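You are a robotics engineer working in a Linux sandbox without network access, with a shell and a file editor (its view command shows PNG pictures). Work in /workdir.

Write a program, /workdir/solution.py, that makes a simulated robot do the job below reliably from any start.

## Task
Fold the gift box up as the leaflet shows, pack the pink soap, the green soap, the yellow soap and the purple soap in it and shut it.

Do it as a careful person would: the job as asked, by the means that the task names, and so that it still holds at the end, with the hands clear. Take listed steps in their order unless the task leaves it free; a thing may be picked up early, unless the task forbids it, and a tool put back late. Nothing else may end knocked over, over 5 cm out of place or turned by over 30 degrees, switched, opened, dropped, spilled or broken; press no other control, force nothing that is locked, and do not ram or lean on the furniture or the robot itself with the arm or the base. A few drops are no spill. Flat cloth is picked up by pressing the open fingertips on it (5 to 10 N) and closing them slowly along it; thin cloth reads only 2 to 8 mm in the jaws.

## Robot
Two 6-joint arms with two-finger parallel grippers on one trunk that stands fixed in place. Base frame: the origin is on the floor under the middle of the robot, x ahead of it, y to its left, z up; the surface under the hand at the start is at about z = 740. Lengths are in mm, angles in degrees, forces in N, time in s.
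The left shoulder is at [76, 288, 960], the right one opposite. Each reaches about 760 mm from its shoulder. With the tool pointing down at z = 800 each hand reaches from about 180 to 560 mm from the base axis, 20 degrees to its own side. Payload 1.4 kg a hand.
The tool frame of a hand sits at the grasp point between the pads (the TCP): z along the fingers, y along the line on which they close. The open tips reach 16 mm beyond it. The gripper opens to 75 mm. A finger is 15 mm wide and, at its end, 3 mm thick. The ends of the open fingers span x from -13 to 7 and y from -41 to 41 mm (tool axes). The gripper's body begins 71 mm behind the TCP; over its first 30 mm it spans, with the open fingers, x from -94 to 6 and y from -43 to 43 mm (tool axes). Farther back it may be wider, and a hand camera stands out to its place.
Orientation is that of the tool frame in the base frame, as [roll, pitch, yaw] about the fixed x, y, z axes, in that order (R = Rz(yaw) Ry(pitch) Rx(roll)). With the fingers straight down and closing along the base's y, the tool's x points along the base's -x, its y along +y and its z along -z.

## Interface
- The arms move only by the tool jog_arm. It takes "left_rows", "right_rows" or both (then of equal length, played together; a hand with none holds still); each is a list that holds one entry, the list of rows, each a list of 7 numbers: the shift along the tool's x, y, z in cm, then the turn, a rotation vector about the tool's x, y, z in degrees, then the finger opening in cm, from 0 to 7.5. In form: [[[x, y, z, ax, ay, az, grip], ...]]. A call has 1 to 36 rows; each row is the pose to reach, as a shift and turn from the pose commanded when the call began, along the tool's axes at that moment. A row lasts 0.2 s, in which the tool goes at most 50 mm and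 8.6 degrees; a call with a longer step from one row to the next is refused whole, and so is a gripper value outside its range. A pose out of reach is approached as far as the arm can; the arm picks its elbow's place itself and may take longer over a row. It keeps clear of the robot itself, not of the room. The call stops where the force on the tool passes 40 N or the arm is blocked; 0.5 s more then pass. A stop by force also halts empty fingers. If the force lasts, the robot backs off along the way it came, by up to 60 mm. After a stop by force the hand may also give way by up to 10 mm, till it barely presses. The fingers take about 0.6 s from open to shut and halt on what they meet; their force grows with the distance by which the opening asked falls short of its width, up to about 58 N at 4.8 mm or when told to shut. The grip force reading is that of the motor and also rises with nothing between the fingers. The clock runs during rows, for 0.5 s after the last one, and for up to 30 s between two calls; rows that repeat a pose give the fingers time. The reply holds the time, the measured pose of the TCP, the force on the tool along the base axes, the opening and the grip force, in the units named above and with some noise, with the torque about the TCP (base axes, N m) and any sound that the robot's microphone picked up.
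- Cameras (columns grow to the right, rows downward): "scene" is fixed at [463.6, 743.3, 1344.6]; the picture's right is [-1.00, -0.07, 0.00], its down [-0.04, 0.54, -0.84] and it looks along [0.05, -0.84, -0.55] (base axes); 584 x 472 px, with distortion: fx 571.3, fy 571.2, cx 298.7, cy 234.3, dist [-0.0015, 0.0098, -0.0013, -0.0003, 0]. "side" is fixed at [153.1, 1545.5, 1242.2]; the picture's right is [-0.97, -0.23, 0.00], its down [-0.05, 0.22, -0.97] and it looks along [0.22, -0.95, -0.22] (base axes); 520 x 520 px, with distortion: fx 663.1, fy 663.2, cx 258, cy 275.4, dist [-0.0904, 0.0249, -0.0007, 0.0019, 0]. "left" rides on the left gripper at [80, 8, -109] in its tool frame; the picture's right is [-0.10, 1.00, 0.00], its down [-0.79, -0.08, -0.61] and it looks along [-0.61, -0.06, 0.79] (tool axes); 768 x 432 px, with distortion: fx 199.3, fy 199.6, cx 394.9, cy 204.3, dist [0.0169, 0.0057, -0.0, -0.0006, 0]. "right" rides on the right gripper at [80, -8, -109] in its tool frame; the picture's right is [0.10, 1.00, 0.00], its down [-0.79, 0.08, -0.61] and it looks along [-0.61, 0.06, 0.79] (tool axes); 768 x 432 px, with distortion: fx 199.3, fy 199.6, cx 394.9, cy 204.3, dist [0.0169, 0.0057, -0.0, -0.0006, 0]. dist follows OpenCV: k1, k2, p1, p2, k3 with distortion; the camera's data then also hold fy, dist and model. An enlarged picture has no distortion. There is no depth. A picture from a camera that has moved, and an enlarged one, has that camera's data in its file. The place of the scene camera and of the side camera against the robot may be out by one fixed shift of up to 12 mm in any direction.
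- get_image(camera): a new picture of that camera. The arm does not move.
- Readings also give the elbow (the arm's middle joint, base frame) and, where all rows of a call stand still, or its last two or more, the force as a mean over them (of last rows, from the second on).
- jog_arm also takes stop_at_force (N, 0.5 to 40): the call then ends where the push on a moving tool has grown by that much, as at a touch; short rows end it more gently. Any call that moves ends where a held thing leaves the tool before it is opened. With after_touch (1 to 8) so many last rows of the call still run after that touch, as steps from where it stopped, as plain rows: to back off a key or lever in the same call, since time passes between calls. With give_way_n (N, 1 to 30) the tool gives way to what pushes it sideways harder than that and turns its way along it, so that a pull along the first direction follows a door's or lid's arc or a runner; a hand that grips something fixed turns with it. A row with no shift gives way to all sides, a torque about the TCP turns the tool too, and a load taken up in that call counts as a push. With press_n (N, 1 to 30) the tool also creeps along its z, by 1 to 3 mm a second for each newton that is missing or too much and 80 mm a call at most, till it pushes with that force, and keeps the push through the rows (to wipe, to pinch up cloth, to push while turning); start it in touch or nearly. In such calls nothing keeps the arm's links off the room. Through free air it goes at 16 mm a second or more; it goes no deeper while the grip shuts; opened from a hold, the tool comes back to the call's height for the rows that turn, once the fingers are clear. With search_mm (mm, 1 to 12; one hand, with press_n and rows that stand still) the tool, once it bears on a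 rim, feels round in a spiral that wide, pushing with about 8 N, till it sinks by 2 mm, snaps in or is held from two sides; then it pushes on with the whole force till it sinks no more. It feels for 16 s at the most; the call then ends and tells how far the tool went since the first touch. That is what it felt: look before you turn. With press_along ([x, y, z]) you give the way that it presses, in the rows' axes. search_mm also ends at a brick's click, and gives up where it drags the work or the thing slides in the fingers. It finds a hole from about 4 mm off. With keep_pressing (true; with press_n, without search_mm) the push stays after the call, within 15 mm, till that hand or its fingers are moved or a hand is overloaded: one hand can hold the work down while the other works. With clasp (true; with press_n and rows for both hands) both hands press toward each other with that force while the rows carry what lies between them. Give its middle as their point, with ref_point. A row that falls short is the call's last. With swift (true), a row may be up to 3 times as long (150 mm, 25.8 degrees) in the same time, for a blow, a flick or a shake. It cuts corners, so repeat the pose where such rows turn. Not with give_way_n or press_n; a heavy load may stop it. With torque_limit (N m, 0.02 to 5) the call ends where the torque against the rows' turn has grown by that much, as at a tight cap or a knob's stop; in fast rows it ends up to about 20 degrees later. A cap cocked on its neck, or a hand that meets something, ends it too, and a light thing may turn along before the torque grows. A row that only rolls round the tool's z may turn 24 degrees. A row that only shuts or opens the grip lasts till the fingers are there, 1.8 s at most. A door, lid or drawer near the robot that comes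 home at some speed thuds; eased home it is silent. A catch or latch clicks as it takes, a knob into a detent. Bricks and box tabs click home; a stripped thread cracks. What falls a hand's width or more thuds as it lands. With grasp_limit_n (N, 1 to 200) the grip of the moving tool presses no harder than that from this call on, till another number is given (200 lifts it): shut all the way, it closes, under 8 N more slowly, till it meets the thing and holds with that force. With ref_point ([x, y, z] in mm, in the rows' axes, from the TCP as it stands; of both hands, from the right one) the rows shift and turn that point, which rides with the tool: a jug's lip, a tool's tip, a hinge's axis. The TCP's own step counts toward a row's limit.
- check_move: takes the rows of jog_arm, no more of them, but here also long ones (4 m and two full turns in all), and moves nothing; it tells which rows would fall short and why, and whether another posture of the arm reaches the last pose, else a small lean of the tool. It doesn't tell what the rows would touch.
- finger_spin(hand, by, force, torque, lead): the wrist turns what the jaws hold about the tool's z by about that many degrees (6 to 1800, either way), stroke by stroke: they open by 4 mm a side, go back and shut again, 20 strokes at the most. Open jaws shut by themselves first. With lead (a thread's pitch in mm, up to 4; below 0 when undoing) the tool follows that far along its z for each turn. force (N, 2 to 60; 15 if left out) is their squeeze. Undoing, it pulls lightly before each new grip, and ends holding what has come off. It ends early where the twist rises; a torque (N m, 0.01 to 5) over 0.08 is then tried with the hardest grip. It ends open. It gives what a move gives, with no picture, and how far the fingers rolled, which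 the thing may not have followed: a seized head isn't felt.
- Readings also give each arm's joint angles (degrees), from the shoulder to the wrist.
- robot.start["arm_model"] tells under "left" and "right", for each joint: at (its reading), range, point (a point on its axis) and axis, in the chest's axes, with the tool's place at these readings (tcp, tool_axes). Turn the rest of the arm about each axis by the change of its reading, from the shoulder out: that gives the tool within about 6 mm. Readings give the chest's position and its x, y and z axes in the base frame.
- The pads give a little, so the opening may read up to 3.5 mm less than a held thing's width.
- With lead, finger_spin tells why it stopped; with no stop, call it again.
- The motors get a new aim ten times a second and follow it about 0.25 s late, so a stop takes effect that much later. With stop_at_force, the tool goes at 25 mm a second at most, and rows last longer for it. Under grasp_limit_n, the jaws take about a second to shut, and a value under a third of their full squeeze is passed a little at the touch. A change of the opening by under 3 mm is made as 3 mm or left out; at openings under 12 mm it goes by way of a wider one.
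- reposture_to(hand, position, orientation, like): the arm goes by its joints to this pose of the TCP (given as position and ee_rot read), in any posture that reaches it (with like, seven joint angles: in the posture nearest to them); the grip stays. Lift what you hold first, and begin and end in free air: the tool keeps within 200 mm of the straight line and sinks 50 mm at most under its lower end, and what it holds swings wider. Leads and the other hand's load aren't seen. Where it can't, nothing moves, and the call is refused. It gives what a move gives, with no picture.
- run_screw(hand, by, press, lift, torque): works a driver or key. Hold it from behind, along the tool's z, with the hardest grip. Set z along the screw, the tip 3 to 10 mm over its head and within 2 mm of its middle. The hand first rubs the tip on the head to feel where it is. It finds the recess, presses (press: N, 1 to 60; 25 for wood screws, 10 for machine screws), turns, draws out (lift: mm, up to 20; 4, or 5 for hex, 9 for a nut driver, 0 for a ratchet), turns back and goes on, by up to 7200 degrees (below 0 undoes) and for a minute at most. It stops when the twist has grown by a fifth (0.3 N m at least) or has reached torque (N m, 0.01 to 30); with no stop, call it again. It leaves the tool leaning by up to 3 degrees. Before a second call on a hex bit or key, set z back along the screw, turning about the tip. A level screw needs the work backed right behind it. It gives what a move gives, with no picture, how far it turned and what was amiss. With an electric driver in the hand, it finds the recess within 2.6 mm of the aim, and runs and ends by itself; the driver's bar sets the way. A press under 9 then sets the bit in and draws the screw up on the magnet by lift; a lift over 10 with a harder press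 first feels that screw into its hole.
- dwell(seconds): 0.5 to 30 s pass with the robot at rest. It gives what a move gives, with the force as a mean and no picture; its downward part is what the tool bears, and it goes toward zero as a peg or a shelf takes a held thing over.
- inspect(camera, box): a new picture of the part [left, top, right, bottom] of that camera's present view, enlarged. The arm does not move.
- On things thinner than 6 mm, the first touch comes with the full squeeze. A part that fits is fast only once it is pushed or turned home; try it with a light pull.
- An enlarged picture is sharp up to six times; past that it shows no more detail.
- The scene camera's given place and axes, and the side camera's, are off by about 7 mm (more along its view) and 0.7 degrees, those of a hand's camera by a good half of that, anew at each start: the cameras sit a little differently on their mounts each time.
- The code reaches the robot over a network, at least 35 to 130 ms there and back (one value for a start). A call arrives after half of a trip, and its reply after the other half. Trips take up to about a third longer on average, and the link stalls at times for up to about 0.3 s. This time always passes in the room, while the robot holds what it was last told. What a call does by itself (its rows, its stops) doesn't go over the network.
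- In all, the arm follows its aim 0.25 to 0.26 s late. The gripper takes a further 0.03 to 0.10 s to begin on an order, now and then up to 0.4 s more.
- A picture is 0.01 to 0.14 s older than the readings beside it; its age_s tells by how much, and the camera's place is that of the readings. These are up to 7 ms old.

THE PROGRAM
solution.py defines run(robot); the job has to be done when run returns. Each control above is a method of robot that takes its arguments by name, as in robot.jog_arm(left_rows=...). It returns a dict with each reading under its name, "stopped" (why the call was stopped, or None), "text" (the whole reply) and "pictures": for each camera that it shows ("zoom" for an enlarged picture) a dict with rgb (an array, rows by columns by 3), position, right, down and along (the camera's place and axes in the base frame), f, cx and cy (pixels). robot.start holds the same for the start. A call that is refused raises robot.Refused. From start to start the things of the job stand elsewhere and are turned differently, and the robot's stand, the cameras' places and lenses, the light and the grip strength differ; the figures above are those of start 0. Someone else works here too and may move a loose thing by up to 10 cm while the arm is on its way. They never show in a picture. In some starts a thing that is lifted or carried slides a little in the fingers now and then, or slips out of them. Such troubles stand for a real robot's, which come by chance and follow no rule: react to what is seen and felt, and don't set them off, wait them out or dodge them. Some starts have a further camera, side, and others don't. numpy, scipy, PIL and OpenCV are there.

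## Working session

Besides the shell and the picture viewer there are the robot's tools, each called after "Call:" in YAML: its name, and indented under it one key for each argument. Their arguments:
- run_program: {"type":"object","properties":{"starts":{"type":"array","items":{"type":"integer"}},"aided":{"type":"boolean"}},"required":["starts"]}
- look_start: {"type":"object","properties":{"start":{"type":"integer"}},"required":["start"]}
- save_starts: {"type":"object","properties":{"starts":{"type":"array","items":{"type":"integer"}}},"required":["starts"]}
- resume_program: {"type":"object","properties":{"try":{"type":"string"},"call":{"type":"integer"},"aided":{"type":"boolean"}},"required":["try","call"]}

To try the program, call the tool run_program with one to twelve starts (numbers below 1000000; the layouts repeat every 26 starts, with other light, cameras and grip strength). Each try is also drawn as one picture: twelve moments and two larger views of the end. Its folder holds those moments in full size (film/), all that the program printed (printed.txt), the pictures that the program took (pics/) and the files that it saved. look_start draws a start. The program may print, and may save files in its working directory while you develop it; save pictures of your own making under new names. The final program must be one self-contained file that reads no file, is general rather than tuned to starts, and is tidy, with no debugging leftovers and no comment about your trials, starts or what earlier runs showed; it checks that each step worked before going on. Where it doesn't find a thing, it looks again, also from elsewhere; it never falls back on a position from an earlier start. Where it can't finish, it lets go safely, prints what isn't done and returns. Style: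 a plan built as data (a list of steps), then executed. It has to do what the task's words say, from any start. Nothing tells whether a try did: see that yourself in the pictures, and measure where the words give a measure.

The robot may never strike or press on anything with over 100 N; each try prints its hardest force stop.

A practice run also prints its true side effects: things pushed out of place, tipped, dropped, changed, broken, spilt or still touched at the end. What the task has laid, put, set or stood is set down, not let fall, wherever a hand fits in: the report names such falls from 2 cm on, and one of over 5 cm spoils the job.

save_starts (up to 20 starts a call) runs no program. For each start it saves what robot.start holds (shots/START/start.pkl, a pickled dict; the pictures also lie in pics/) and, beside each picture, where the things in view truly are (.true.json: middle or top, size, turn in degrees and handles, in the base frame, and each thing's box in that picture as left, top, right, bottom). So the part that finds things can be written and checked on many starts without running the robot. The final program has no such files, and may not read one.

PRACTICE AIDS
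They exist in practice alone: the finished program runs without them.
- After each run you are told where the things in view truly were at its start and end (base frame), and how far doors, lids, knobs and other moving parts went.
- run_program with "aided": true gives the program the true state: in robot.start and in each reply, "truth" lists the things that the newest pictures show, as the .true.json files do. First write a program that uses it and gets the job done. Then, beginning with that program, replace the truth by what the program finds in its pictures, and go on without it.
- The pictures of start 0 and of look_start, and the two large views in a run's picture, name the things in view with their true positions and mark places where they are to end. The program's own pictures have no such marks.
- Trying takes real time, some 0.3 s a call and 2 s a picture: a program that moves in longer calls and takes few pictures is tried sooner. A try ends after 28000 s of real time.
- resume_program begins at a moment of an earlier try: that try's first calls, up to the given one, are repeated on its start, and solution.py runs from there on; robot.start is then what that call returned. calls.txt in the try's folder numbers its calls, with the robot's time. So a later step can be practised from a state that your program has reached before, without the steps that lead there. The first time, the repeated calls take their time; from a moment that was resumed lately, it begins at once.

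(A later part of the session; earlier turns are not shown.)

```bash
cd /workdir; cat src/f_work.py src/c_box.py
```

```text
# ---------------------------------------------------------------- looking and getting about

FLAT = dict.fromkeys(NAMES, 0.0)
ROUGH, CALIBRATED = (12, 3.0), (1.5, 0.2)  # the slack of a hand's camera
PARKING = [vec(out, *reach, lean, roll) for out in (-60, -40, -22)  # joint angles
           for reach in ((10, 92, 68), (-14, 118, 66)) for lean in (90, 115)
           for roll in range(-90, 91, 45)]


class Sighting:
    """Where a hand's camera was seen to be against the blank, and what the joints read."""

    def __init__(self, arm, view, pose, information):
        self.arm, self.joints = arm, arm.joints
        self.picture, self.balls = view.picture, view.balls
        self.eye, self.axes, self.pose = view.eye, view.axes, pose
        spread = np.linalg.inv(information + np.eye(6) / 100) + np.diag([0.4] * 3 + [0.01] * 3)
        self.whiten = np.linalg.inv(np.linalg.cholesky(spread))

    def miss(self, pose):
        """By how many standard deviations the arm's model misses it if the blank lies so."""
        eye, axes = self.arm.true_camera(self.joints)
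        (origin, turn), (seen_origin, seen_turn) = placement(pose), placement(self.pose)
        back = seen_turn @ turn.T
        return self.whiten @ np.r_[seen_origin + back @ (eye - origin) - self.eye,
                                   rotation_vector(back @ axes @ self.axes.T)]

    def view(self):
        """The picture, from where the arm's model now puts the camera."""
        return View(self.picture, *self.arm.true_camera(self.joints), self.balls, CALIBRATED)


class Workplace(Body):
    """The robot, with what it knows of the box and the table."""

    def __init__(self, robot):
        super().__init__(robot)
        pictures = robot.start['pictures']
        self.lenses = {name: {**picture, 'rgb': picture['rgb'][..., :0]}
                       for name, picture in pictures.items()}
        self.scene, self.scene_slack = camera_pose(pictures['scene']), (7, 0.7)
        self.hand_slack = ROUGH
        self.box = self.table = None
        self.soaps = {}  # where the top of each soap was last seen
        self.packed = {}  # where in the box frame those lie that are within its walls
        self.borrowed = {}  # from where an arm has taken the soap that it holds
        self.parked = set()
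        self.tries, self.setbacks = Counter(), Counter()

    def camera(self, arm=None, aim=None):
        """The scene camera, or an arm's camera as it stands or would stand at an aim."""
        if not arm:
            return Camera(self.lenses['scene'], *self.scene)
        joints = arm.joints_at(aim)[0] if aim else arm.joints
        return Camera(self.lenses[arm.name], *arm.true_camera(joints))

    def view(self, arm=None, points=None):
        """A picture from an arm's or the scene camera, framing some points if it sees them."""
        camera = self.camera(arm)
        balls = np.vstack([each.balls(each.actual().but(gap=each.gap)) for each in self.arms])
        low, high = ZERO[:2], camera.size
        if points is not None:
            pixels = camera.pixels(points[camera.sees(points, balls)])
            if len(pixels) < 0.08 * len(points):
                return None
            margin = 15 + 0.12 * np.ptp(pixels, axis=0).max()
            low, high = np.maximum(pixels.min(0) - margin, 0), np.minimum(pixels.max(0) + margin, high)
        reply = self.robot.inspect(camera=arm.name if arm else 'scene',
                                   box=[int(edge) for edge in (*low, *high)])
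        picture = reply['pictures']['zoom']
        if arm:
            view = View(picture, *arm.true_camera(arm.joints_behind(picture)), balls, self.hand_slack)
        else:
            view = View(picture, *self.scene, balls, self.scene_slack)
        dev.view(self, view, arm, picture, balls)  #D
        return view

    def views(self, points=None):
        return [view for arm in (None, *self.arms) if (view := self.view(arm, points))]

    def clearance(self, arm, aim):
        """How far an arm at an aim stays from the other, its limits, the box and all around."""
        other, balls = self.other(arm), arm.balls(aim, PADDING)
        gaps = [apart(balls, other.balls(other.aim, PADDING)) - 8, 8 * (arm.spare(aim) + 2)]
        if self.table:
            gaps.append(self.table.clearance(balls[:, :3], balls[:, 3]).min())
            gaps.append(apart(balls, np.pad(self.box.points(), ((0, 0), (0, 1)))))
        return min(gaps)

    def route(self, arm, goal):
        """A way over to a goal that is as clear of everything as its ends allow, or None."""
        def clearance(way):
            halves = [start.toward(end, 0.5) for start, end in zip(way[:-2], way[1:-1])]
            return min(self.clearance(arm, aim) for aim in way[:-1] + halves)

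        options = []
        for height in (60, 85, 120, 160, 210, 260):
            way = arm.arc(goal, height)
            options.append((clearance(way), way))
            if options[-1][0] > 20:
                break
        room, way = max(options, key=lambda option: option[0])
        return way if room > min(0, self.clearance(arm, arm.aim), self.clearance(arm, goal)) - 6 else None

    def travel(self, arm, *goals):
        """Take a hand over to the first goal to which it has a free way, and gently down."""
        way = next(filter(None, (self.route(arm, goal) for goal in goals)), None)
        if not way:
            raise Setback(f'the {arm.name} hand has no free way')
        self.parked.discard(arm.name)
        *way, goal = way
        parts = np.linspace(0, 1, 2 + int(norm(way[-1].point - goal.point) / 14))
        self.move({arm: way + [way[-1].toward(goal, part) for part in parts]}, step=40, turn=7.5)

    def lower_first(self, goals):
        """The arms by the room that they have above them, at their goals or where they are."""
        def headroom(arm):
            own, others = (goals.get(each, each.aim) for each in (arm, self.other(arm)))
            return apart(arm.balls(own.shifted(80 * UP)), self.other(arm).balls(others))

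        return sorted(self.arms, key=headroom)

    def park(self, *arms):
        """Put arms aside where they hide least from the scene camera and see most themselves."""
        points = self.box.points() if self.box else MAP[45:75:4, 90:150:4].reshape(-1, 3)

        def merit(arm, aim):
            balls = arm.balls(aim)
            return (2 * self.camera().sees(points, balls).mean()
                    + self.camera(arm, aim).sees(points, balls).mean()
                    + min(self.clearance(arm, aim), 40) / 10)

        for arm in self.lower_first({})[::-1]:
            if arm in arms and arm.name not in self.parked:
                self.travel(arm, *sorted(map(arm.aim_at, PARKING), key=lambda aim: -merit(arm, aim))[:30])
                self.parked.add(arm.name)

    def withdraw(self):
        """Let go of whatever the hands touch and put the arms aside, as far as that goes."""
        for arm in self.arms:
            with suppress(Setback):
                self.put_back(arm)
            with suppress(Setback):
                if self.table and arm.name not in self.parked:
                    self.let_go(arm, min(75, arm.gap + 25))
        for arm in self.arms * 2:
            with suppress(Setback):
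                self.park(arm)

    def viewpoints(self, arm, points, count, seed=0):
        """Unlike poses from which a hand's camera sees the points well, in a short round."""
        poses = []
        for values in np.random.default_rng(seed).uniform(
                [280, -250, 805, 0, 0, 0], [580, 450, 920, 360, 35, 360], (2000, 6)):
            aim = Aim(values[:3], leaning(*values[3:]), 75)
            if arm.spare(aim) > 8 and self.clearance(arm, aim) > 35:
                camera = self.camera(arm, aim)
                seen = camera.sees(points, arm.balls(aim)).mean()
                poses.append((seen - norm(camera.eye - points.mean(0)) / 700, arm.joints_at(aim)[0]))
        poses = [joints for _, joints in sorted(poses, key=lambda pose: -pose[0])[:6 * count]]
        chosen = [arm.joints]
        for _ in range(min(count, len(poses))):
            distances = norm((np.array(poses)[:, None] - chosen) * [2, 1.5, 1.5, 1.5, 1.5, 0.5])
            chosen.append(poses.pop(distances.min(1).argmax()))
        here, aims = chosen.pop(0), []
        while chosen:
            here = chosen.pop(abs(np.array(chosen) - here).max(1).argmin())
            aims.append(arm.aim_at(here))
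        return aims

    def look_from_elsewhere(self, points, seed):
        arm = min(self.arms, key=lambda arm: norm(arm.base - points.mean(0)))
        self.park(self.other(arm))
        for aim in self.viewpoints(arm, points, 1, seed):
            self.travel(arm, aim)

    def look(self, *loose, moving_on=True):
        """Bring the box's model up to date; loose lists the folds that it may now have.

        If the pictures leave doubt, the hands make room and look from other sides.
        """
        for attempt in range(6):
            views = self.views(self.box.points() if attempt < 3 else None)
            box, lead = tracked(self.box, views, loose)
            if lead < 0 and attempt > 1:
                box, lead = tracked(searched(self.box.angles, views)[0], views, loose)
            sure = lead > max(3, 9 - 2 * attempt)
            dev.looked(self, box, sure, views, loose)  #D
            if sure or not moving_on:
                self.box = box
                return sure
            if len(self.parked) < 2 and not attempt:
                self.park(*self.arms)
            else:
                self.look_from_elsewhere(self.box.points(), attempt)
        raise Stuck('the box cannot be made out')

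    def spot_soaps(self, middle, reach):
        """Note the soaps that show round a place, as the nearest camera sees them."""
        found = {}
        for view in sorted(self.views(square(middle, reach, 10).reshape(-1, 3)),
                           key=lambda view: -norm(view.eye[:2] - middle[:2])):
            found.update(soaps_in(view, middle, reach))
        origin, axes = placement(self.box.pose)
        for colour, top in found.items():
            self.soaps[colour], self.packed[colour] = top, ((top - origin) @ axes)[:2]
            if (abs(self.packed[colour] - [0, 2]) > [83, 54]).any():
                del self.packed[colour]
        dev.spotted(self, found)  #D
        return found

    def find_soap(self, colour):
        """Look for a soap where it is likely to be, then all over the table, then from elsewhere."""
        tiles = MAP[25:125:25, 25:175:25].reshape(-1, 3)
        tiles = tiles[self.table.footing(tiles) > -60]
        in_box = placement(self.box.pose)[0]

        def likely():
            others = [top for name, top in self.soaps.items() if name not in self.packed]
            return self.soaps.get(colour, np.mean(others or [in_box], axis=0))

        for attempt, target in enumerate([None, None, None, in_box, *tiles[::2]]):
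            place = likely()
            squares = [(place, 55), *((tile, 110) for tile in tiles[norm(tiles - place).argsort()])]
            if any(colour in self.spot_soaps(*each) for each in squares):
                return
            if len(self.parked) < 2 and not attempt:
                self.park(*self.arms)
            else:
                target = likely() if target is None else target
                self.look_from_elsewhere(square(target, 70, 10).reshape(-1, 3), attempt)
        raise Stuck(f'the {colour} soap is nowhere to be seen')

    def holds_soap(self, arm):
        return arm.name in self.borrowed and abs(arm.gap - 2 * SOAP_RADIUS) < 7

    def take_up(self, arm, aim):
        self.borrowed[arm.name] = aim
        arm.aim = aim
        self.move({arm: [aim] * 6}, grasp_limit_n=14)
        dev.soap('gripped', self, arm)  #D
        self.move({arm: [arm.lifted(aim, 65)]})
        if not self.holds_soap(arm):
            raise Setback('there is no soap between the fingers')

    def set_down(self, arm, aim, leeway=np.inf):
        self.move({arm: [aim.shifted(UP * 12)]})
        self.move({arm: [aim] * 2}, step=5)
        dev.soap('lowered', self, arm)  #D
        if arm.actual(TIP).point[2] > aim.point[2] + leeway:
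            raise Setback('something is under the soap')
        del self.borrowed[arm.name]
        self.move({arm: [aim.but(gap=RELEASING)] * 2}, grasp_limit_n=200)
        self.move({arm: [arm.lifted(arm.aim, 85)]})

    def put_back(self, arm):
        """Set a soap that is still in the hand down where it came from."""
        if self.holds_soap(arm):
            aim = self.borrowed[arm.name]
            arm.aim = arm.aim.but(point=arm.actual(TIP).point, at=TIP, gap=HOLDING)
            self.travel(arm, arm.lifted(aim, 60))
            self.set_down(arm, aim)
        self.borrowed.pop(arm.name, None)

    def survey(self):
        """Find the flat blank and chart the table around it."""
        views = self.views()
        box, _ = refined(searched(FLAT, views)[0], views, COARSE)
        due, shown = support(box, views)
        if shown.sum() < max(100, 0.5 * due.sum()):
            self.parked.clear()
            self.park(*self.arms)
            raise Setback('the blank is not in sight')
        self.box, self.table = box, Table(views, box)

    def sightings(self, arm):
        """Look at the blank from many sides; each view gives the camera's place against it."""
        found = []
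        for aim in self.viewpoints(arm, self.box.points(), 12):
            try:
                self.travel(arm, aim)
            except Setback:
                continue
            view = self.view(arm)
            swivel(view, self.box)
            box, information = refined(self.box, [view], COARSE)
            due, shown = support(box, [view])
            if shown.sum() > max(80, 0.65 * due.sum()):
                found.append(Sighting(arm, view, box.pose, information))
        self.park(arm)
        if len(found) < 6:
            raise Setback(f'the {arm.name} camera saw the blank too seldom')
        return found

    def calibrate(self):
        """Find the errors of both arms and of the scene camera from pictures of the blank."""
        def misses(values):
            for arm, errors in zip(self.arms, values[3:].reshape(2, 4, 6)):
                arm.offset, arm.sag, arm.mount, arm.foot = USUAL_ERRORS + ERROR_SPREAD * errors
            pose = self.box.pose + values[:3]
            return np.r_[values[3:], np.ravel([sighting.miss(pose) for sighting in found])]

        self.survey()
        self.park(*self.arms)
        found = self.sightings(self.arms[0]) + self.sightings(self.arms[1])
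        values = least_squares(misses, np.zeros(51), loss='soft_l1', f_scale=2).x
        good = norm(misses(values)[48:].reshape(-1, 6)) < 6
        dev.log('calibrated', self.box.pose + values[:3] - dev.truth_pose(), len(found), np.sort(norm(misses(values)[48:].reshape(-1, 6)))[[len(found) // 2, -3, -2, -1]], 'worst', abs(values[3:]).max(), abs(values[3:]).argmax())  #D
        found = list(itertools.compress(found, good))
        values = least_squares(misses, values).x
        misses(values)
        for arm in self.arms:
            arm.aim = arm.actual()
        if np.count_nonzero(~good) > 2:
            raise Setback('the blank has moved meanwhile')
        self.box, self.hand_slack = Box(self.box.pose + values[:3], FLAT), CALIBRATED
        self.calibrate_scene()
        self.table = Table(itertools.chain(map(Sighting.view, found), self.views()), self.box)

    def get_ready(self):
        for _ in range(3):
            with suppress(Setback):
                return self.calibrate()
        raise Stuck('the blank cannot be made out')

    def calibrate_scene(self):
        view = self.view(None, self.box.points())
        if view:
            refined(self.box, [view], COARSE, pose_slack=0.01)
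            due, shown = support(self.box, [view])
            dev.log('scene', view.eye - self.scene[0], due.sum(), shown.sum())  #D
            if shown.sum() > max(150, 0.6 * due.sum()):
                self.scene, self.scene_slack = (view.eye, view.axes), (1.0, 0.05)


# ---------------------------------------------------------------- the box

CARD = 2.8
RIM = 51.0  # the height of the rolled front wall


def mirrored(outline):
    return [(-x, y) for x, y in outline[::-1]]


def symmetric(half):
    return half + mirrored(half)


SIDE = [(86.5, -59), (134.7, -59), (134.7, 59), (86.5, 59)]
FRONT_EAR = [(89.9, -59), (89.9, -118.7), (122.9, -118.7), (132.8, -98.7), (132.8, -59)]
BACK_EAR = [(132.8, 59), (132.8, 94.1), (122.9, 113.8), (89.9, 113.8), (89.9, 59)]
WING = [(82, 116.4), (89.5, 117.8), (97.9, 123), (106.2, 131.8), (114.2, 144.1),
        (122.2, 160.4), (122.2, 201), (82, 216.8)]
SLOT = [(29.3, -57.6), (29.3, -53.1), (66, -53.1), (66, -57.6)]

# name: (the panel it hangs on, a point of its crease, the crease's axis, its flat outline)
PANELS = {
    'base': (None, ZERO, X, symmetric([(86.5, -61.6), (86.5, 61.6)])),
    'front wall': ('base', -61.6 * Y, -X, symmetric([(88.1, -110.3), (88.1, -66), (86.6, -61.6)])),
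    'wall top': ('front wall', -109.7 * Y, -X, symmetric([(83.7, -116.5), (84, -110.3)])),
    'inner wall': ('wall top', -116.5 * Y, -X, symmetric([
        (31, -163.5), (32.8, -166.5), (63.6, -166.5), (65.3, -163.5), (81, -163.5),
        (83.7, -116.5)])),
    'back wall': ('base', 61.6 * Y, X, symmetric([(86.6, 61.6), (86.6, 110.6)])),
    'lid': ('back wall', 109.6 * Y, X, symmetric([(83, 110.6), (83, 223.6)])),
    'flap': ('lid', 222.6 * Y, X, symmetric([(77.3, 223.6), (65.7, 262.9)])),
    'right side': ('base', 86.5 * X, -Y, SIDE),
    'left side': ('base', -86.5 * X, Y, mirrored(SIDE)),
    'right front ear': ('right side', -58.3 * Y, -X, FRONT_EAR),
    'left front ear': ('left side', -58.3 * Y, -X, mirrored(FRONT_EAR)),
    'right back ear': ('right side', 58.1 * Y, X, BACK_EAR),
    'left back ear': ('left side', 58.1 * Y, X, mirrored(BACK_EAR)),
    'right wing': ('lid', 81.9 * X, -Y, WING),
    'left wing': ('lid', -81.9 * X, Y, mirrored(WING)),
}
NAMES = list(PANELS)
INDEX = {name: k for k, name in enumerate(NAMES)}
OUTLINES = [np.array([(x, y, 0) for x, y in panel[3]]) for panel in PANELS.values()]
CREASE_POINTS = np.array([panel[1] for panel in PANELS.values()])
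CREASE_AXES = np.array([panel[2] for panel in PANELS.values()])


def ancestry():
    """Which creases (columns) move each panel (rows)."""
    moved = np.zeros((len(NAMES), len(NAMES)), bool)
    for k, (parent, *_) in enumerate(PANELS.values()):
        if parent:
            moved[k] = moved[INDEX[parent]]
            moved[k, k] = True
    return moved


def blank_chart():
    """The panel at each quarter millimetre of the flat blank, or -1."""
    chart = np.full((2400, 1200), -1, np.int16)
    for k, outline in enumerate(OUTLINES):
        cv2.fillPoly(chart, [np.rint(outline[:, :2] * 4 + [600, 1200]).astype(np.int32)], k)
    return chart


MOVED_BY = ancestry()
CHART = blank_chart()


def panel_at(flat):
    column = np.clip(flat[..., 0] * 4 + 600.5, 0, 1199).astype(int)
    return CHART[np.clip(flat[..., 1] * 4 + 1200.5, 0, 2399).astype(int), column]


def edge_samples(spacing=4.0):
    """Points along all edges: their panel, flat place, outward direction and neighbour."""
    slots = [(0, np.array([(x, y, 0) for x, y in slot])) for slot in (SLOT, mirrored(SLOT))]
    samples = []
    for k, outline in [*enumerate(OUTLINES), *slots]:
        for start, end in zip(outline, np.roll(outline, -1, axis=0)):
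            length = norm(end - start)
            along = (end - start) / length
            out = np.cross(along, UP)
            count = int((length - 1) / spacing)
            for part in (np.arange(count) + 0.5) / max(count, 1):
                point = start + along * (1.5 + part * (length - 3))
                beyond = int(panel_at(point + out * 1.2))
                samples.append((k, point, out, -1 if beyond == k else beyond))
    return [np.array(column) for column in zip(*samples)]


EDGE_PANEL, EDGE_POINT, EDGE_OUT, EDGE_NEIGHBOUR = edge_samples()


def face_samples(spacing=14):
    """Points all over the blank and their panels."""
    flat = np.array([(x, y, 0.0) for x in range(-133, 134, spacing)
                     for y in range(-160, 262, spacing)])
    panel = panel_at(flat)
    return panel[panel >= 0], flat[panel >= 0]


FACE_PANEL, FACE_POINT = face_samples()


def folded(angles):
    """Axes and origin of each panel in the box frame; flat points lie in the card's middle."""
    axes, origins = [np.eye(3)], [UP * CARD / 2]
    for name in NAMES[1:]:
        parent, point, axis, _ = PANELS[name]
        turn = rot(axis * angles.get(name, 0.0))
        axes.append(axes[INDEX[parent]] @ turn)
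        origins.append(origins[INDEX[parent]] + axes[INDEX[parent]] @ (point - turn @ point))
    return np.array(axes), np.array(origins)


def panel_frame(angles, name):
    axes, origins = folded(angles)
    return axes[INDEX[name]], origins[INDEX[name]]


@dataclass(frozen=True, eq=False)
class Box:
    """Where the box lies (x, y, yaw) and how far each crease is folded."""
    pose: np.ndarray
    angles: dict

    def bent(self, angles):
        return Box(self.pose, {**self.angles, **angles})

    def panels(self):
        origin, turn = placement(self.pose)
        axes, origins = folded(self.angles)
        return turn @ axes, origins @ turn.T + origin

    def points(self):
        """Points along all edges and over all faces."""
        axes, origins = self.panels()
        panel, flat = np.r_[EDGE_PANEL[::3], FACE_PANEL], np.r_[EDGE_POINT[::3], FACE_POINT]
        return np.einsum('nij,nj->ni', axes[panel], flat) + origins[panel]

    def distance(self, other):
        """How far the card's farthest points lie from where they do at the other pose."""
        shift = self.pose - other.pose
        return norm(shift[:2]) + 3 * abs(wrapped(shift[2]))
```

```bash
cd /workdir; cat src/g_planner.py src/i_packing.py
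```

```text
# ---------------------------------------------------------------- choosing how and where

DOABLE, FAIR, GOOD = 3.0, 4.5, 8.0  # the rating that will do, and those the box is moved for
GRID = np.stack(np.mgrid[260:661:20, -140:421:20, -180:180:10], -1).astype(float)
NEW_GRIP = 300.0  # taking hold of the box counts as much as sliding it this far


@dataclass(frozen=True, eq=False)
class Way:
    """How a hand could do its part of a step.

    aims are its most telling poses in the box frame, the first of them in free air.
    From detail the step makes all the others. Unless an arm is named, either may do it.
    """
    cost: float
    aims: list
    detail: tuple
    arm: Arm = None


class Hand:
    """An arm that does its part of a step, with aims given in the box frame."""

    def __init__(self, work, arm, way):
        self.work, self.arm, self.way = work, arm, way
        self.frame = placement(work.box.pose)

    def placed(self, aims):
        return [aim.placed(*self.frame) for aim in aims]

    def follow(self, *aims, **options):
        self.work.move({self.arm: self.placed(aims)}, **options)

    def follow_with(self, other, others_aims, *aims, **options):
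        ways = {self.arm: self.placed(aims), other.arm: other.placed(others_aims)}
        self.work.move(ways, **options)

    def tie(self, aim, turn=False):
        """Move the frame so that the hand is at this aim just where it has got to."""
        actual = self.arm.actual(aim.at)
        axes = actual.axes @ aim.axes.T if turn else self.frame[1]
        self.frame = actual.point - axes @ aim.point, axes
        self.arm.aim = actual if turn else actual.but(axes=self.arm.aim.axes)

    def press(self, aim):
        """Land gently on something and then take up the aim's force."""
        light = aim.but(force=aim.force * 3 / norm(aim.force), torque=ZERO)
        self.follow(aim.unloaded().shifted(-2 * light.force), aim.unloaded(), light, light, aim, step=15)

    def grasp(self, aim):
        """Take a wall of the box between the fingers."""
        self.follow(aim.but(gap=self.arm.aim.gap))
        self.follow(*[aim] * 4, grasp_limit_n=45)

    def let_go(self, gap=30.0):
        self.work.let_go(self.arm, gap)


def rating(work, arm, way, poses):
    """How well a way suits an arm with the box at each of some poses."""
    values = np.full(len(poses), COMFORT)
    for aim in way.aims[::-1]:
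        alive = np.flatnonzero(values > 0)
        if alive.size:
            origin, axes = placement(poses[alive])
            balls = placed_balls(aim)
            middles = origin[:, None] + balls[:, :3] @ np.swapaxes(axes, 1, 2)
            margins = [values[alive], arm.spare(aim.placed(origin, axes)),
                       work.table.clearance(middles, balls[:, 3]).min(1) / 2]
            if aim.force[2] < 0:
                margins.append(work.table.footing(middles[:, :2]).min(1) + 8)
            values[alive] = np.min(margins, axis=0)
    return values


def clear_ways(box, ways):
    """The ways on which the hand's body comes up to the box without touching it."""
    points = np.pad(Box(ZERO, box.angles).points() - UP * TABLE, ((0, 0), (0, 1)))
    return [way for way in ways
            if all(apart(placed_balls(aim)[6:], points) > 0 for aim in way.aims[:2])]


def castings(work, step):
    """Each choice of arms for a step, as a list of (arm, the ways of its part)."""
    for parts in step.options(work):
        parts = [clear_ways(work.box, ways) for ways in parts]
        for arms in itertools.permutations(work.arms, len(parts)):
            own = [[way for way in ways if way.arm in (None, arm)] for arm, ways in zip(arms, parts)]
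            if all(own):
                yield list(zip(arms, own))


def best_ways(work, step, pose, least):
    """The best list of (arm, way) for a step with the box at a pose, or None."""
    best, best_value = None, -np.inf
    for casting in castings(work, step):
        ranked = []
        for arm, ways in casting:
            rated = [(value - way.cost, arm, way) for way in ways
                     if (value := rating(work, arm, way, pose[None])[0]) >= least]
            ranked.append([(value, (arm, way), np.vstack([
                arm.balls(aim.placed(*placement(pose)), PADDING) for aim in way.aims]))
                for value, arm, way in sorted(rated, key=lambda entry: -entry[0])[:16]])
        for entries in itertools.product(*ranked):
            values, choice, balls = zip(*entries)
            if sum(values) + 10 <= best_value:
                continue
            room = min(apart(*balls) / 2, 20) if len(balls) == 2 else 20
            if room >= least and sum(values) + room / 2 > best_value:
                best, best_value = choice, sum(values) + room / 2
    return best


def suitability(work, step, poses, least):
    """At which poses of the box each hand of a step has a way that is rated so well."""
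    suited = np.zeros(len(poses), bool)
    for casting in castings(work, step):
        alive = ~suited
        if len(casting) == 2:
            alive &= casting[0][0].side * cos_sin(poses[:, 2])[0] > 0.2
        for arm, ways in casting:
            wanting = alive.copy()
            for way in sorted(ways, key=lambda way: way.cost)[:40]:
                wanting[wanting] = rating(work, arm, way, poses[wanting]) < least
            alive &= ~wanting
        suited |= alive
    return suited


def tolls(work, poses, start):
    """What it costs to slide the box through each pose; infinite where it must not be."""
    def measures(part):
        origins, axes = placement(part)
        points = origins[:, None] + outline @ np.swapaxes(axes, 1, 2)
        footing = np.minimum(work.table.footing(origins), work.table.footing(points.mean(1)) + 10)
        return work.table.clearance(points).min(1), footing, (work.table.footing(points) < 0).mean(1)

    outline = Box(ZERO, work.box.angles).points()[::4] - UP * TABLE
    room, footing, overhang = np.hstack([measures(part) for part in np.array_split(poses, 20)])
    allowed = (room >= min(10, room[start])) & (footing >= min(45, footing[start]))
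    return np.where(allowed, 1 + np.maximum(30 - room, 0) / 6 + 4 * overhang, np.inf)


def slides(toll, turning):
    """All slides between neighbouring poses of the grid: from, to and at what cost."""
    index = np.arange(toll.size).reshape(GRID.shape[:3])
    padded = np.pad(index, ((1, 1), (1, 1), (0, 0)), mode='edge')
    edges = []
    for step in itertools.product((-1, 0, 1), (-1, 0, 1), (-1, 0, 1) if turning else (0,)):
        target = np.roll(padded, step, (0, 1, 2))[1:-1, 1:-1].ravel()
        cost = (toll + toll[target]) / 2 * (norm(vec(20, 20, 22) * step) + 1)
        edges.append(np.c_[index.ravel(), target, cost][np.isfinite(cost)])
    return np.unique(np.vstack(edges), axis=0).T


def first_leg(work, steps, later, mover, least):
    """Find the best place for one of some steps and for later ones, and the first hold on the way.

    Gives the arm, its way and the poses through which it is to slide the box, or None.
    """
    poses = GRID.reshape(-1, 3)
    start = norm(poses - vec(*work.box.pose[:2], wrapped(work.box.pose[2]))).argmin()
    poses = poses + work.box.pose - poses[start]
    toll = tolls(work, poses, start)
    allowed = np.flatnonzero(np.isfinite(toll))
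    sources, targets, costs = slides(toll, mover.turning)
    holds = [(arm, way) for (arm, ways), in castings(work, mover) for way in ways]
    edges = []
    for layer, (arm, way) in enumerate(holds, 1):
        rated = np.zeros(len(poses))
        rated[allowed] = rating(work, arm, way, poses[allowed])
        held = np.flatnonzero((rated > least) | (rated > DOABLE) & (norm(poses - poses[start]) < 40))
        inside = np.isin(sources, held) & np.isin(targets, held)
        shift = layer * len(poses)
        price = NEW_GRIP / 2 + 8 * (way.cost + COMFORT - rated[held])
        edges += [np.c_[sources + shift, targets + shift, costs][inside], np.c_[held, held + shift, price]]
    sources, targets, costs = np.vstack(edges).T
    size = (len(holds) + 1) * len(poses)
    graph = sparse.csr_matrix((costs, (sources.astype(int), targets.astype(int))), (size, size))
    costs, before = dijkstra(graph, False, start, True)
    goals = np.flatnonzero(np.isfinite(costs[:len(poses)]) & (costs[:len(poses)] > 0))
    count = np.zeros(len(poses))
    count[goals] = sum(suitability(work, step, poses[goals], least).astype(int) for step in steps)
    goals = np.flatnonzero(count)
    count[goals] += sum(0.7 * suitability(work, step, poses[goals], least) for step in later)
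    around = ndimage.uniform_filter(count.reshape(GRID.shape[:3]), 3, mode=('nearest', 'nearest', 'wrap'))
    values = costs[goals] + 100 * toll[goals] - NEW_GRIP * around.ravel()[goals]
    refused = []
    for goal in goals[values.argsort()]:
        if len(refused) > 25 or any(norm(poses[goal] - pose) < 35 for pose in refused):
            continue
        if any(best_ways(work, step, poses[goal], least) for step in steps):
            path = [goal]
            while path[0] != start:
                path.insert(0, before[path[0]])
            leg = np.array(list(itertools.takewhile(lambda node: node >= len(poses), path[1:])))
            dev.log('  route to', poses[goal], 'holds', sum(node < len(poses) for node in path) - 1, 'suits', count[goal], 'of', len(goals), 'refused', len(refused))  #D
            return *holds[leg[0] // len(poses) - 1], poses[leg % len(poses)]
        refused.append(poses[goal])
    return None


# ---------------------------------------------------------------- the packing

SPOTS = np.mgrid[-49:50:3, -23:29:3].reshape(2, -1).T.astype(float)  # clear of the wings and the flap

# Points on the outside of two fingers that release a soap, from their end.
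FINGERS = np.array([(x, side * (RELEASING / 2 + np.interp(back, [0, 30, 75], [2.5, 8, 25])), -back)
                    for back in range(0, 64, 3) for side in (-1, 1)
                    for x in np.linspace(-6 - 0.85 * back, 6, 4)])


@dataclass(frozen=True)
class Pack(Step):
    """Fetch a soap and set it down in the box, on the free spot nearest to its slot."""
    colour: str
    slot: tuple
    in_turn = True

    def __str__(self):
        return f'pack the {self.colour} soap'

    def done(self, work):
        """A soap that lies in the way of the lid is laid anew if fingers fit round it."""
        if self.colour not in work.packed:
            return False
        well_in = (abs(work.packed[self.colour] - [0, 3]) < [57, 31]).all()
        return well_in or work.setbacks[self] > 3 or not self.taking(work)

    def prepare(self, work):
        if self.colour not in work.soaps:
            work.find_soap(self.colour)

    def arm(self, work):
        return min(work.arms, key=lambda arm: norm(arm.base - work.soaps[self.colour]))

    def others(self, places):
        return [place for colour, place in places.items() if colour != self.colour]

    def room(self, work, axes, spots):
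        """How well fingers round a soap at each spot in the box keep off the walls and the other soaps."""
        points = FINGERS @ axes.T + UP * (CARD + 5)
        inside, low = (spots[:, None] + points[points[:, 2] < height, :2]
                       for height in (RIM + 3, CARD + SOAP_HEIGHT + 2))
        gaps = [([83, 50] - abs(inside - [0, 2])).min((1, 2))]
        gaps += [norm(low - place).min(1) - SOAP_RADIUS - 3 for place in self.others(work.packed)]
        return np.min(gaps, axis=0)

    def taking(self, work):
        """The best aim at which open fingers stand round the soap, or None."""
        arm, top, spot = self.arm(work), work.soaps[self.colour], work.packed.get(self.colour)
        things = [(*(other - UP * SOAP_HEIGHT / 2), SOAP_RADIUS) for other in self.others(work.soaps)]
        things = np.vstack([np.pad(work.box.points(), ((0, 0), (0, 1))), *things])
        best, best_value = None, -np.inf
        for closing, tilt in itertools.product(range(0, 360, 10), range(-42, 1, 3)):
            aim = Aim(top - UP * (SOAP_HEIGHT - 7), leaning(0, 0, closing, tilt),
                      TAKING if spot is None else RELEASING + 4)
            spare = min(arm.spare(aim), arm.spare(above(aim, 30)))
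            if spare > 0:
                balls = arm.balls(aim)
                body = balls[norm(balls[:, :3] - aim.point) > 80]
                if spot is None:
                    room = apart(balls, things) + 6
                else:
                    room = self.room(work, placement(work.box.pose)[1].T @ aim.axes, spot[None])[0] + 4
                    room = min(room, apart(body, things))
                room = min(room, work.table.clearance(body[:, :3], body[:, 3]).min())
                value = min(spare, room, GOOD) - 0.2 * abs(tilt + 20) + 0.1 * (spare + min(room, 20))
                if room > 0 and value > best_value:
                    best, best_value = aim, value
        return best

    def options(self, work):
        taking = self.taking(work)
        if not taking:
            return []
        held = np.degrees(np.arccos(-taking.axes[2, 2]))
        turns = [(leaning(0, 0, closing, -tilt), abs(tilt - held)) for closing in range(0, 360, 15)
                 for tilt in (28, 20, 12, 4) if abs(tilt - held) < 24]
        rooms = np.minimum([self.room(work, axes, SPOTS) for axes, _ in turns], 0)
        for place in self.others(work.packed):
            rooms = np.minimum(rooms, norm(SPOTS - place) - 2 * SOAP_RADIUS - 6)
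        best = (np.sort(rooms, axis=0)[-6:].mean(0) - 0.1 * norm(SPOTS - self.slot)).argmax()
        ways = []
        for (axes, askew), room in zip(turns, rooms[:, best]):
            aim = Aim(vec(*SPOTS[best], CARD + 5), axes, HOLDING)
            if room > -5:
                ways.append(Way(0.15 * askew - 2 * room, [above(aim, 62), aim.but(gap=RELEASING)],
                                (aim,), self.arm(work)))
        return [(ways,)]

    def fetch(self, work, hand):
        arm = hand.arm
        for attempt in range(4):
            work.find_soap(self.colour)
            expected, aim = work.soaps[self.colour], self.taking(work)
            if not aim or self.arm(work) is not arm:
                raise Setback(f'the {self.colour} soap is out of reach')
            work.travel(arm, arm.lifted(aim, 75))
            seen = self.colour in work.spot_soaps(expected, 55)
            shift = work.soaps[self.colour] - expected
            if norm(shift) < 12 and (seen or attempt):
                aim = aim.shifted(shift)
                work.move({arm: [above(aim, 24)]})
                work.settle(arm)
                work.move({arm: [aim]})
                dev.soap('round', work, arm, self.colour)  #D
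                return work.take_up(arm, aim.but(gap=HOLDING))
        raise Setback(f'the {self.colour} soap does not stay where it is')

    def act(self, work, hand):
        aim, = hand.placed(hand.way.detail)
        work.set_down(hand.arm, aim, leeway=15)
        dev.soap('set', work, hand.arm, self.colour)  #D
        work.soaps[self.colour] = vec(*aim.point[:2], SOAP_TOP)

    def check(self, work):
        work.look()
        work.find_soap(self.colour)
```

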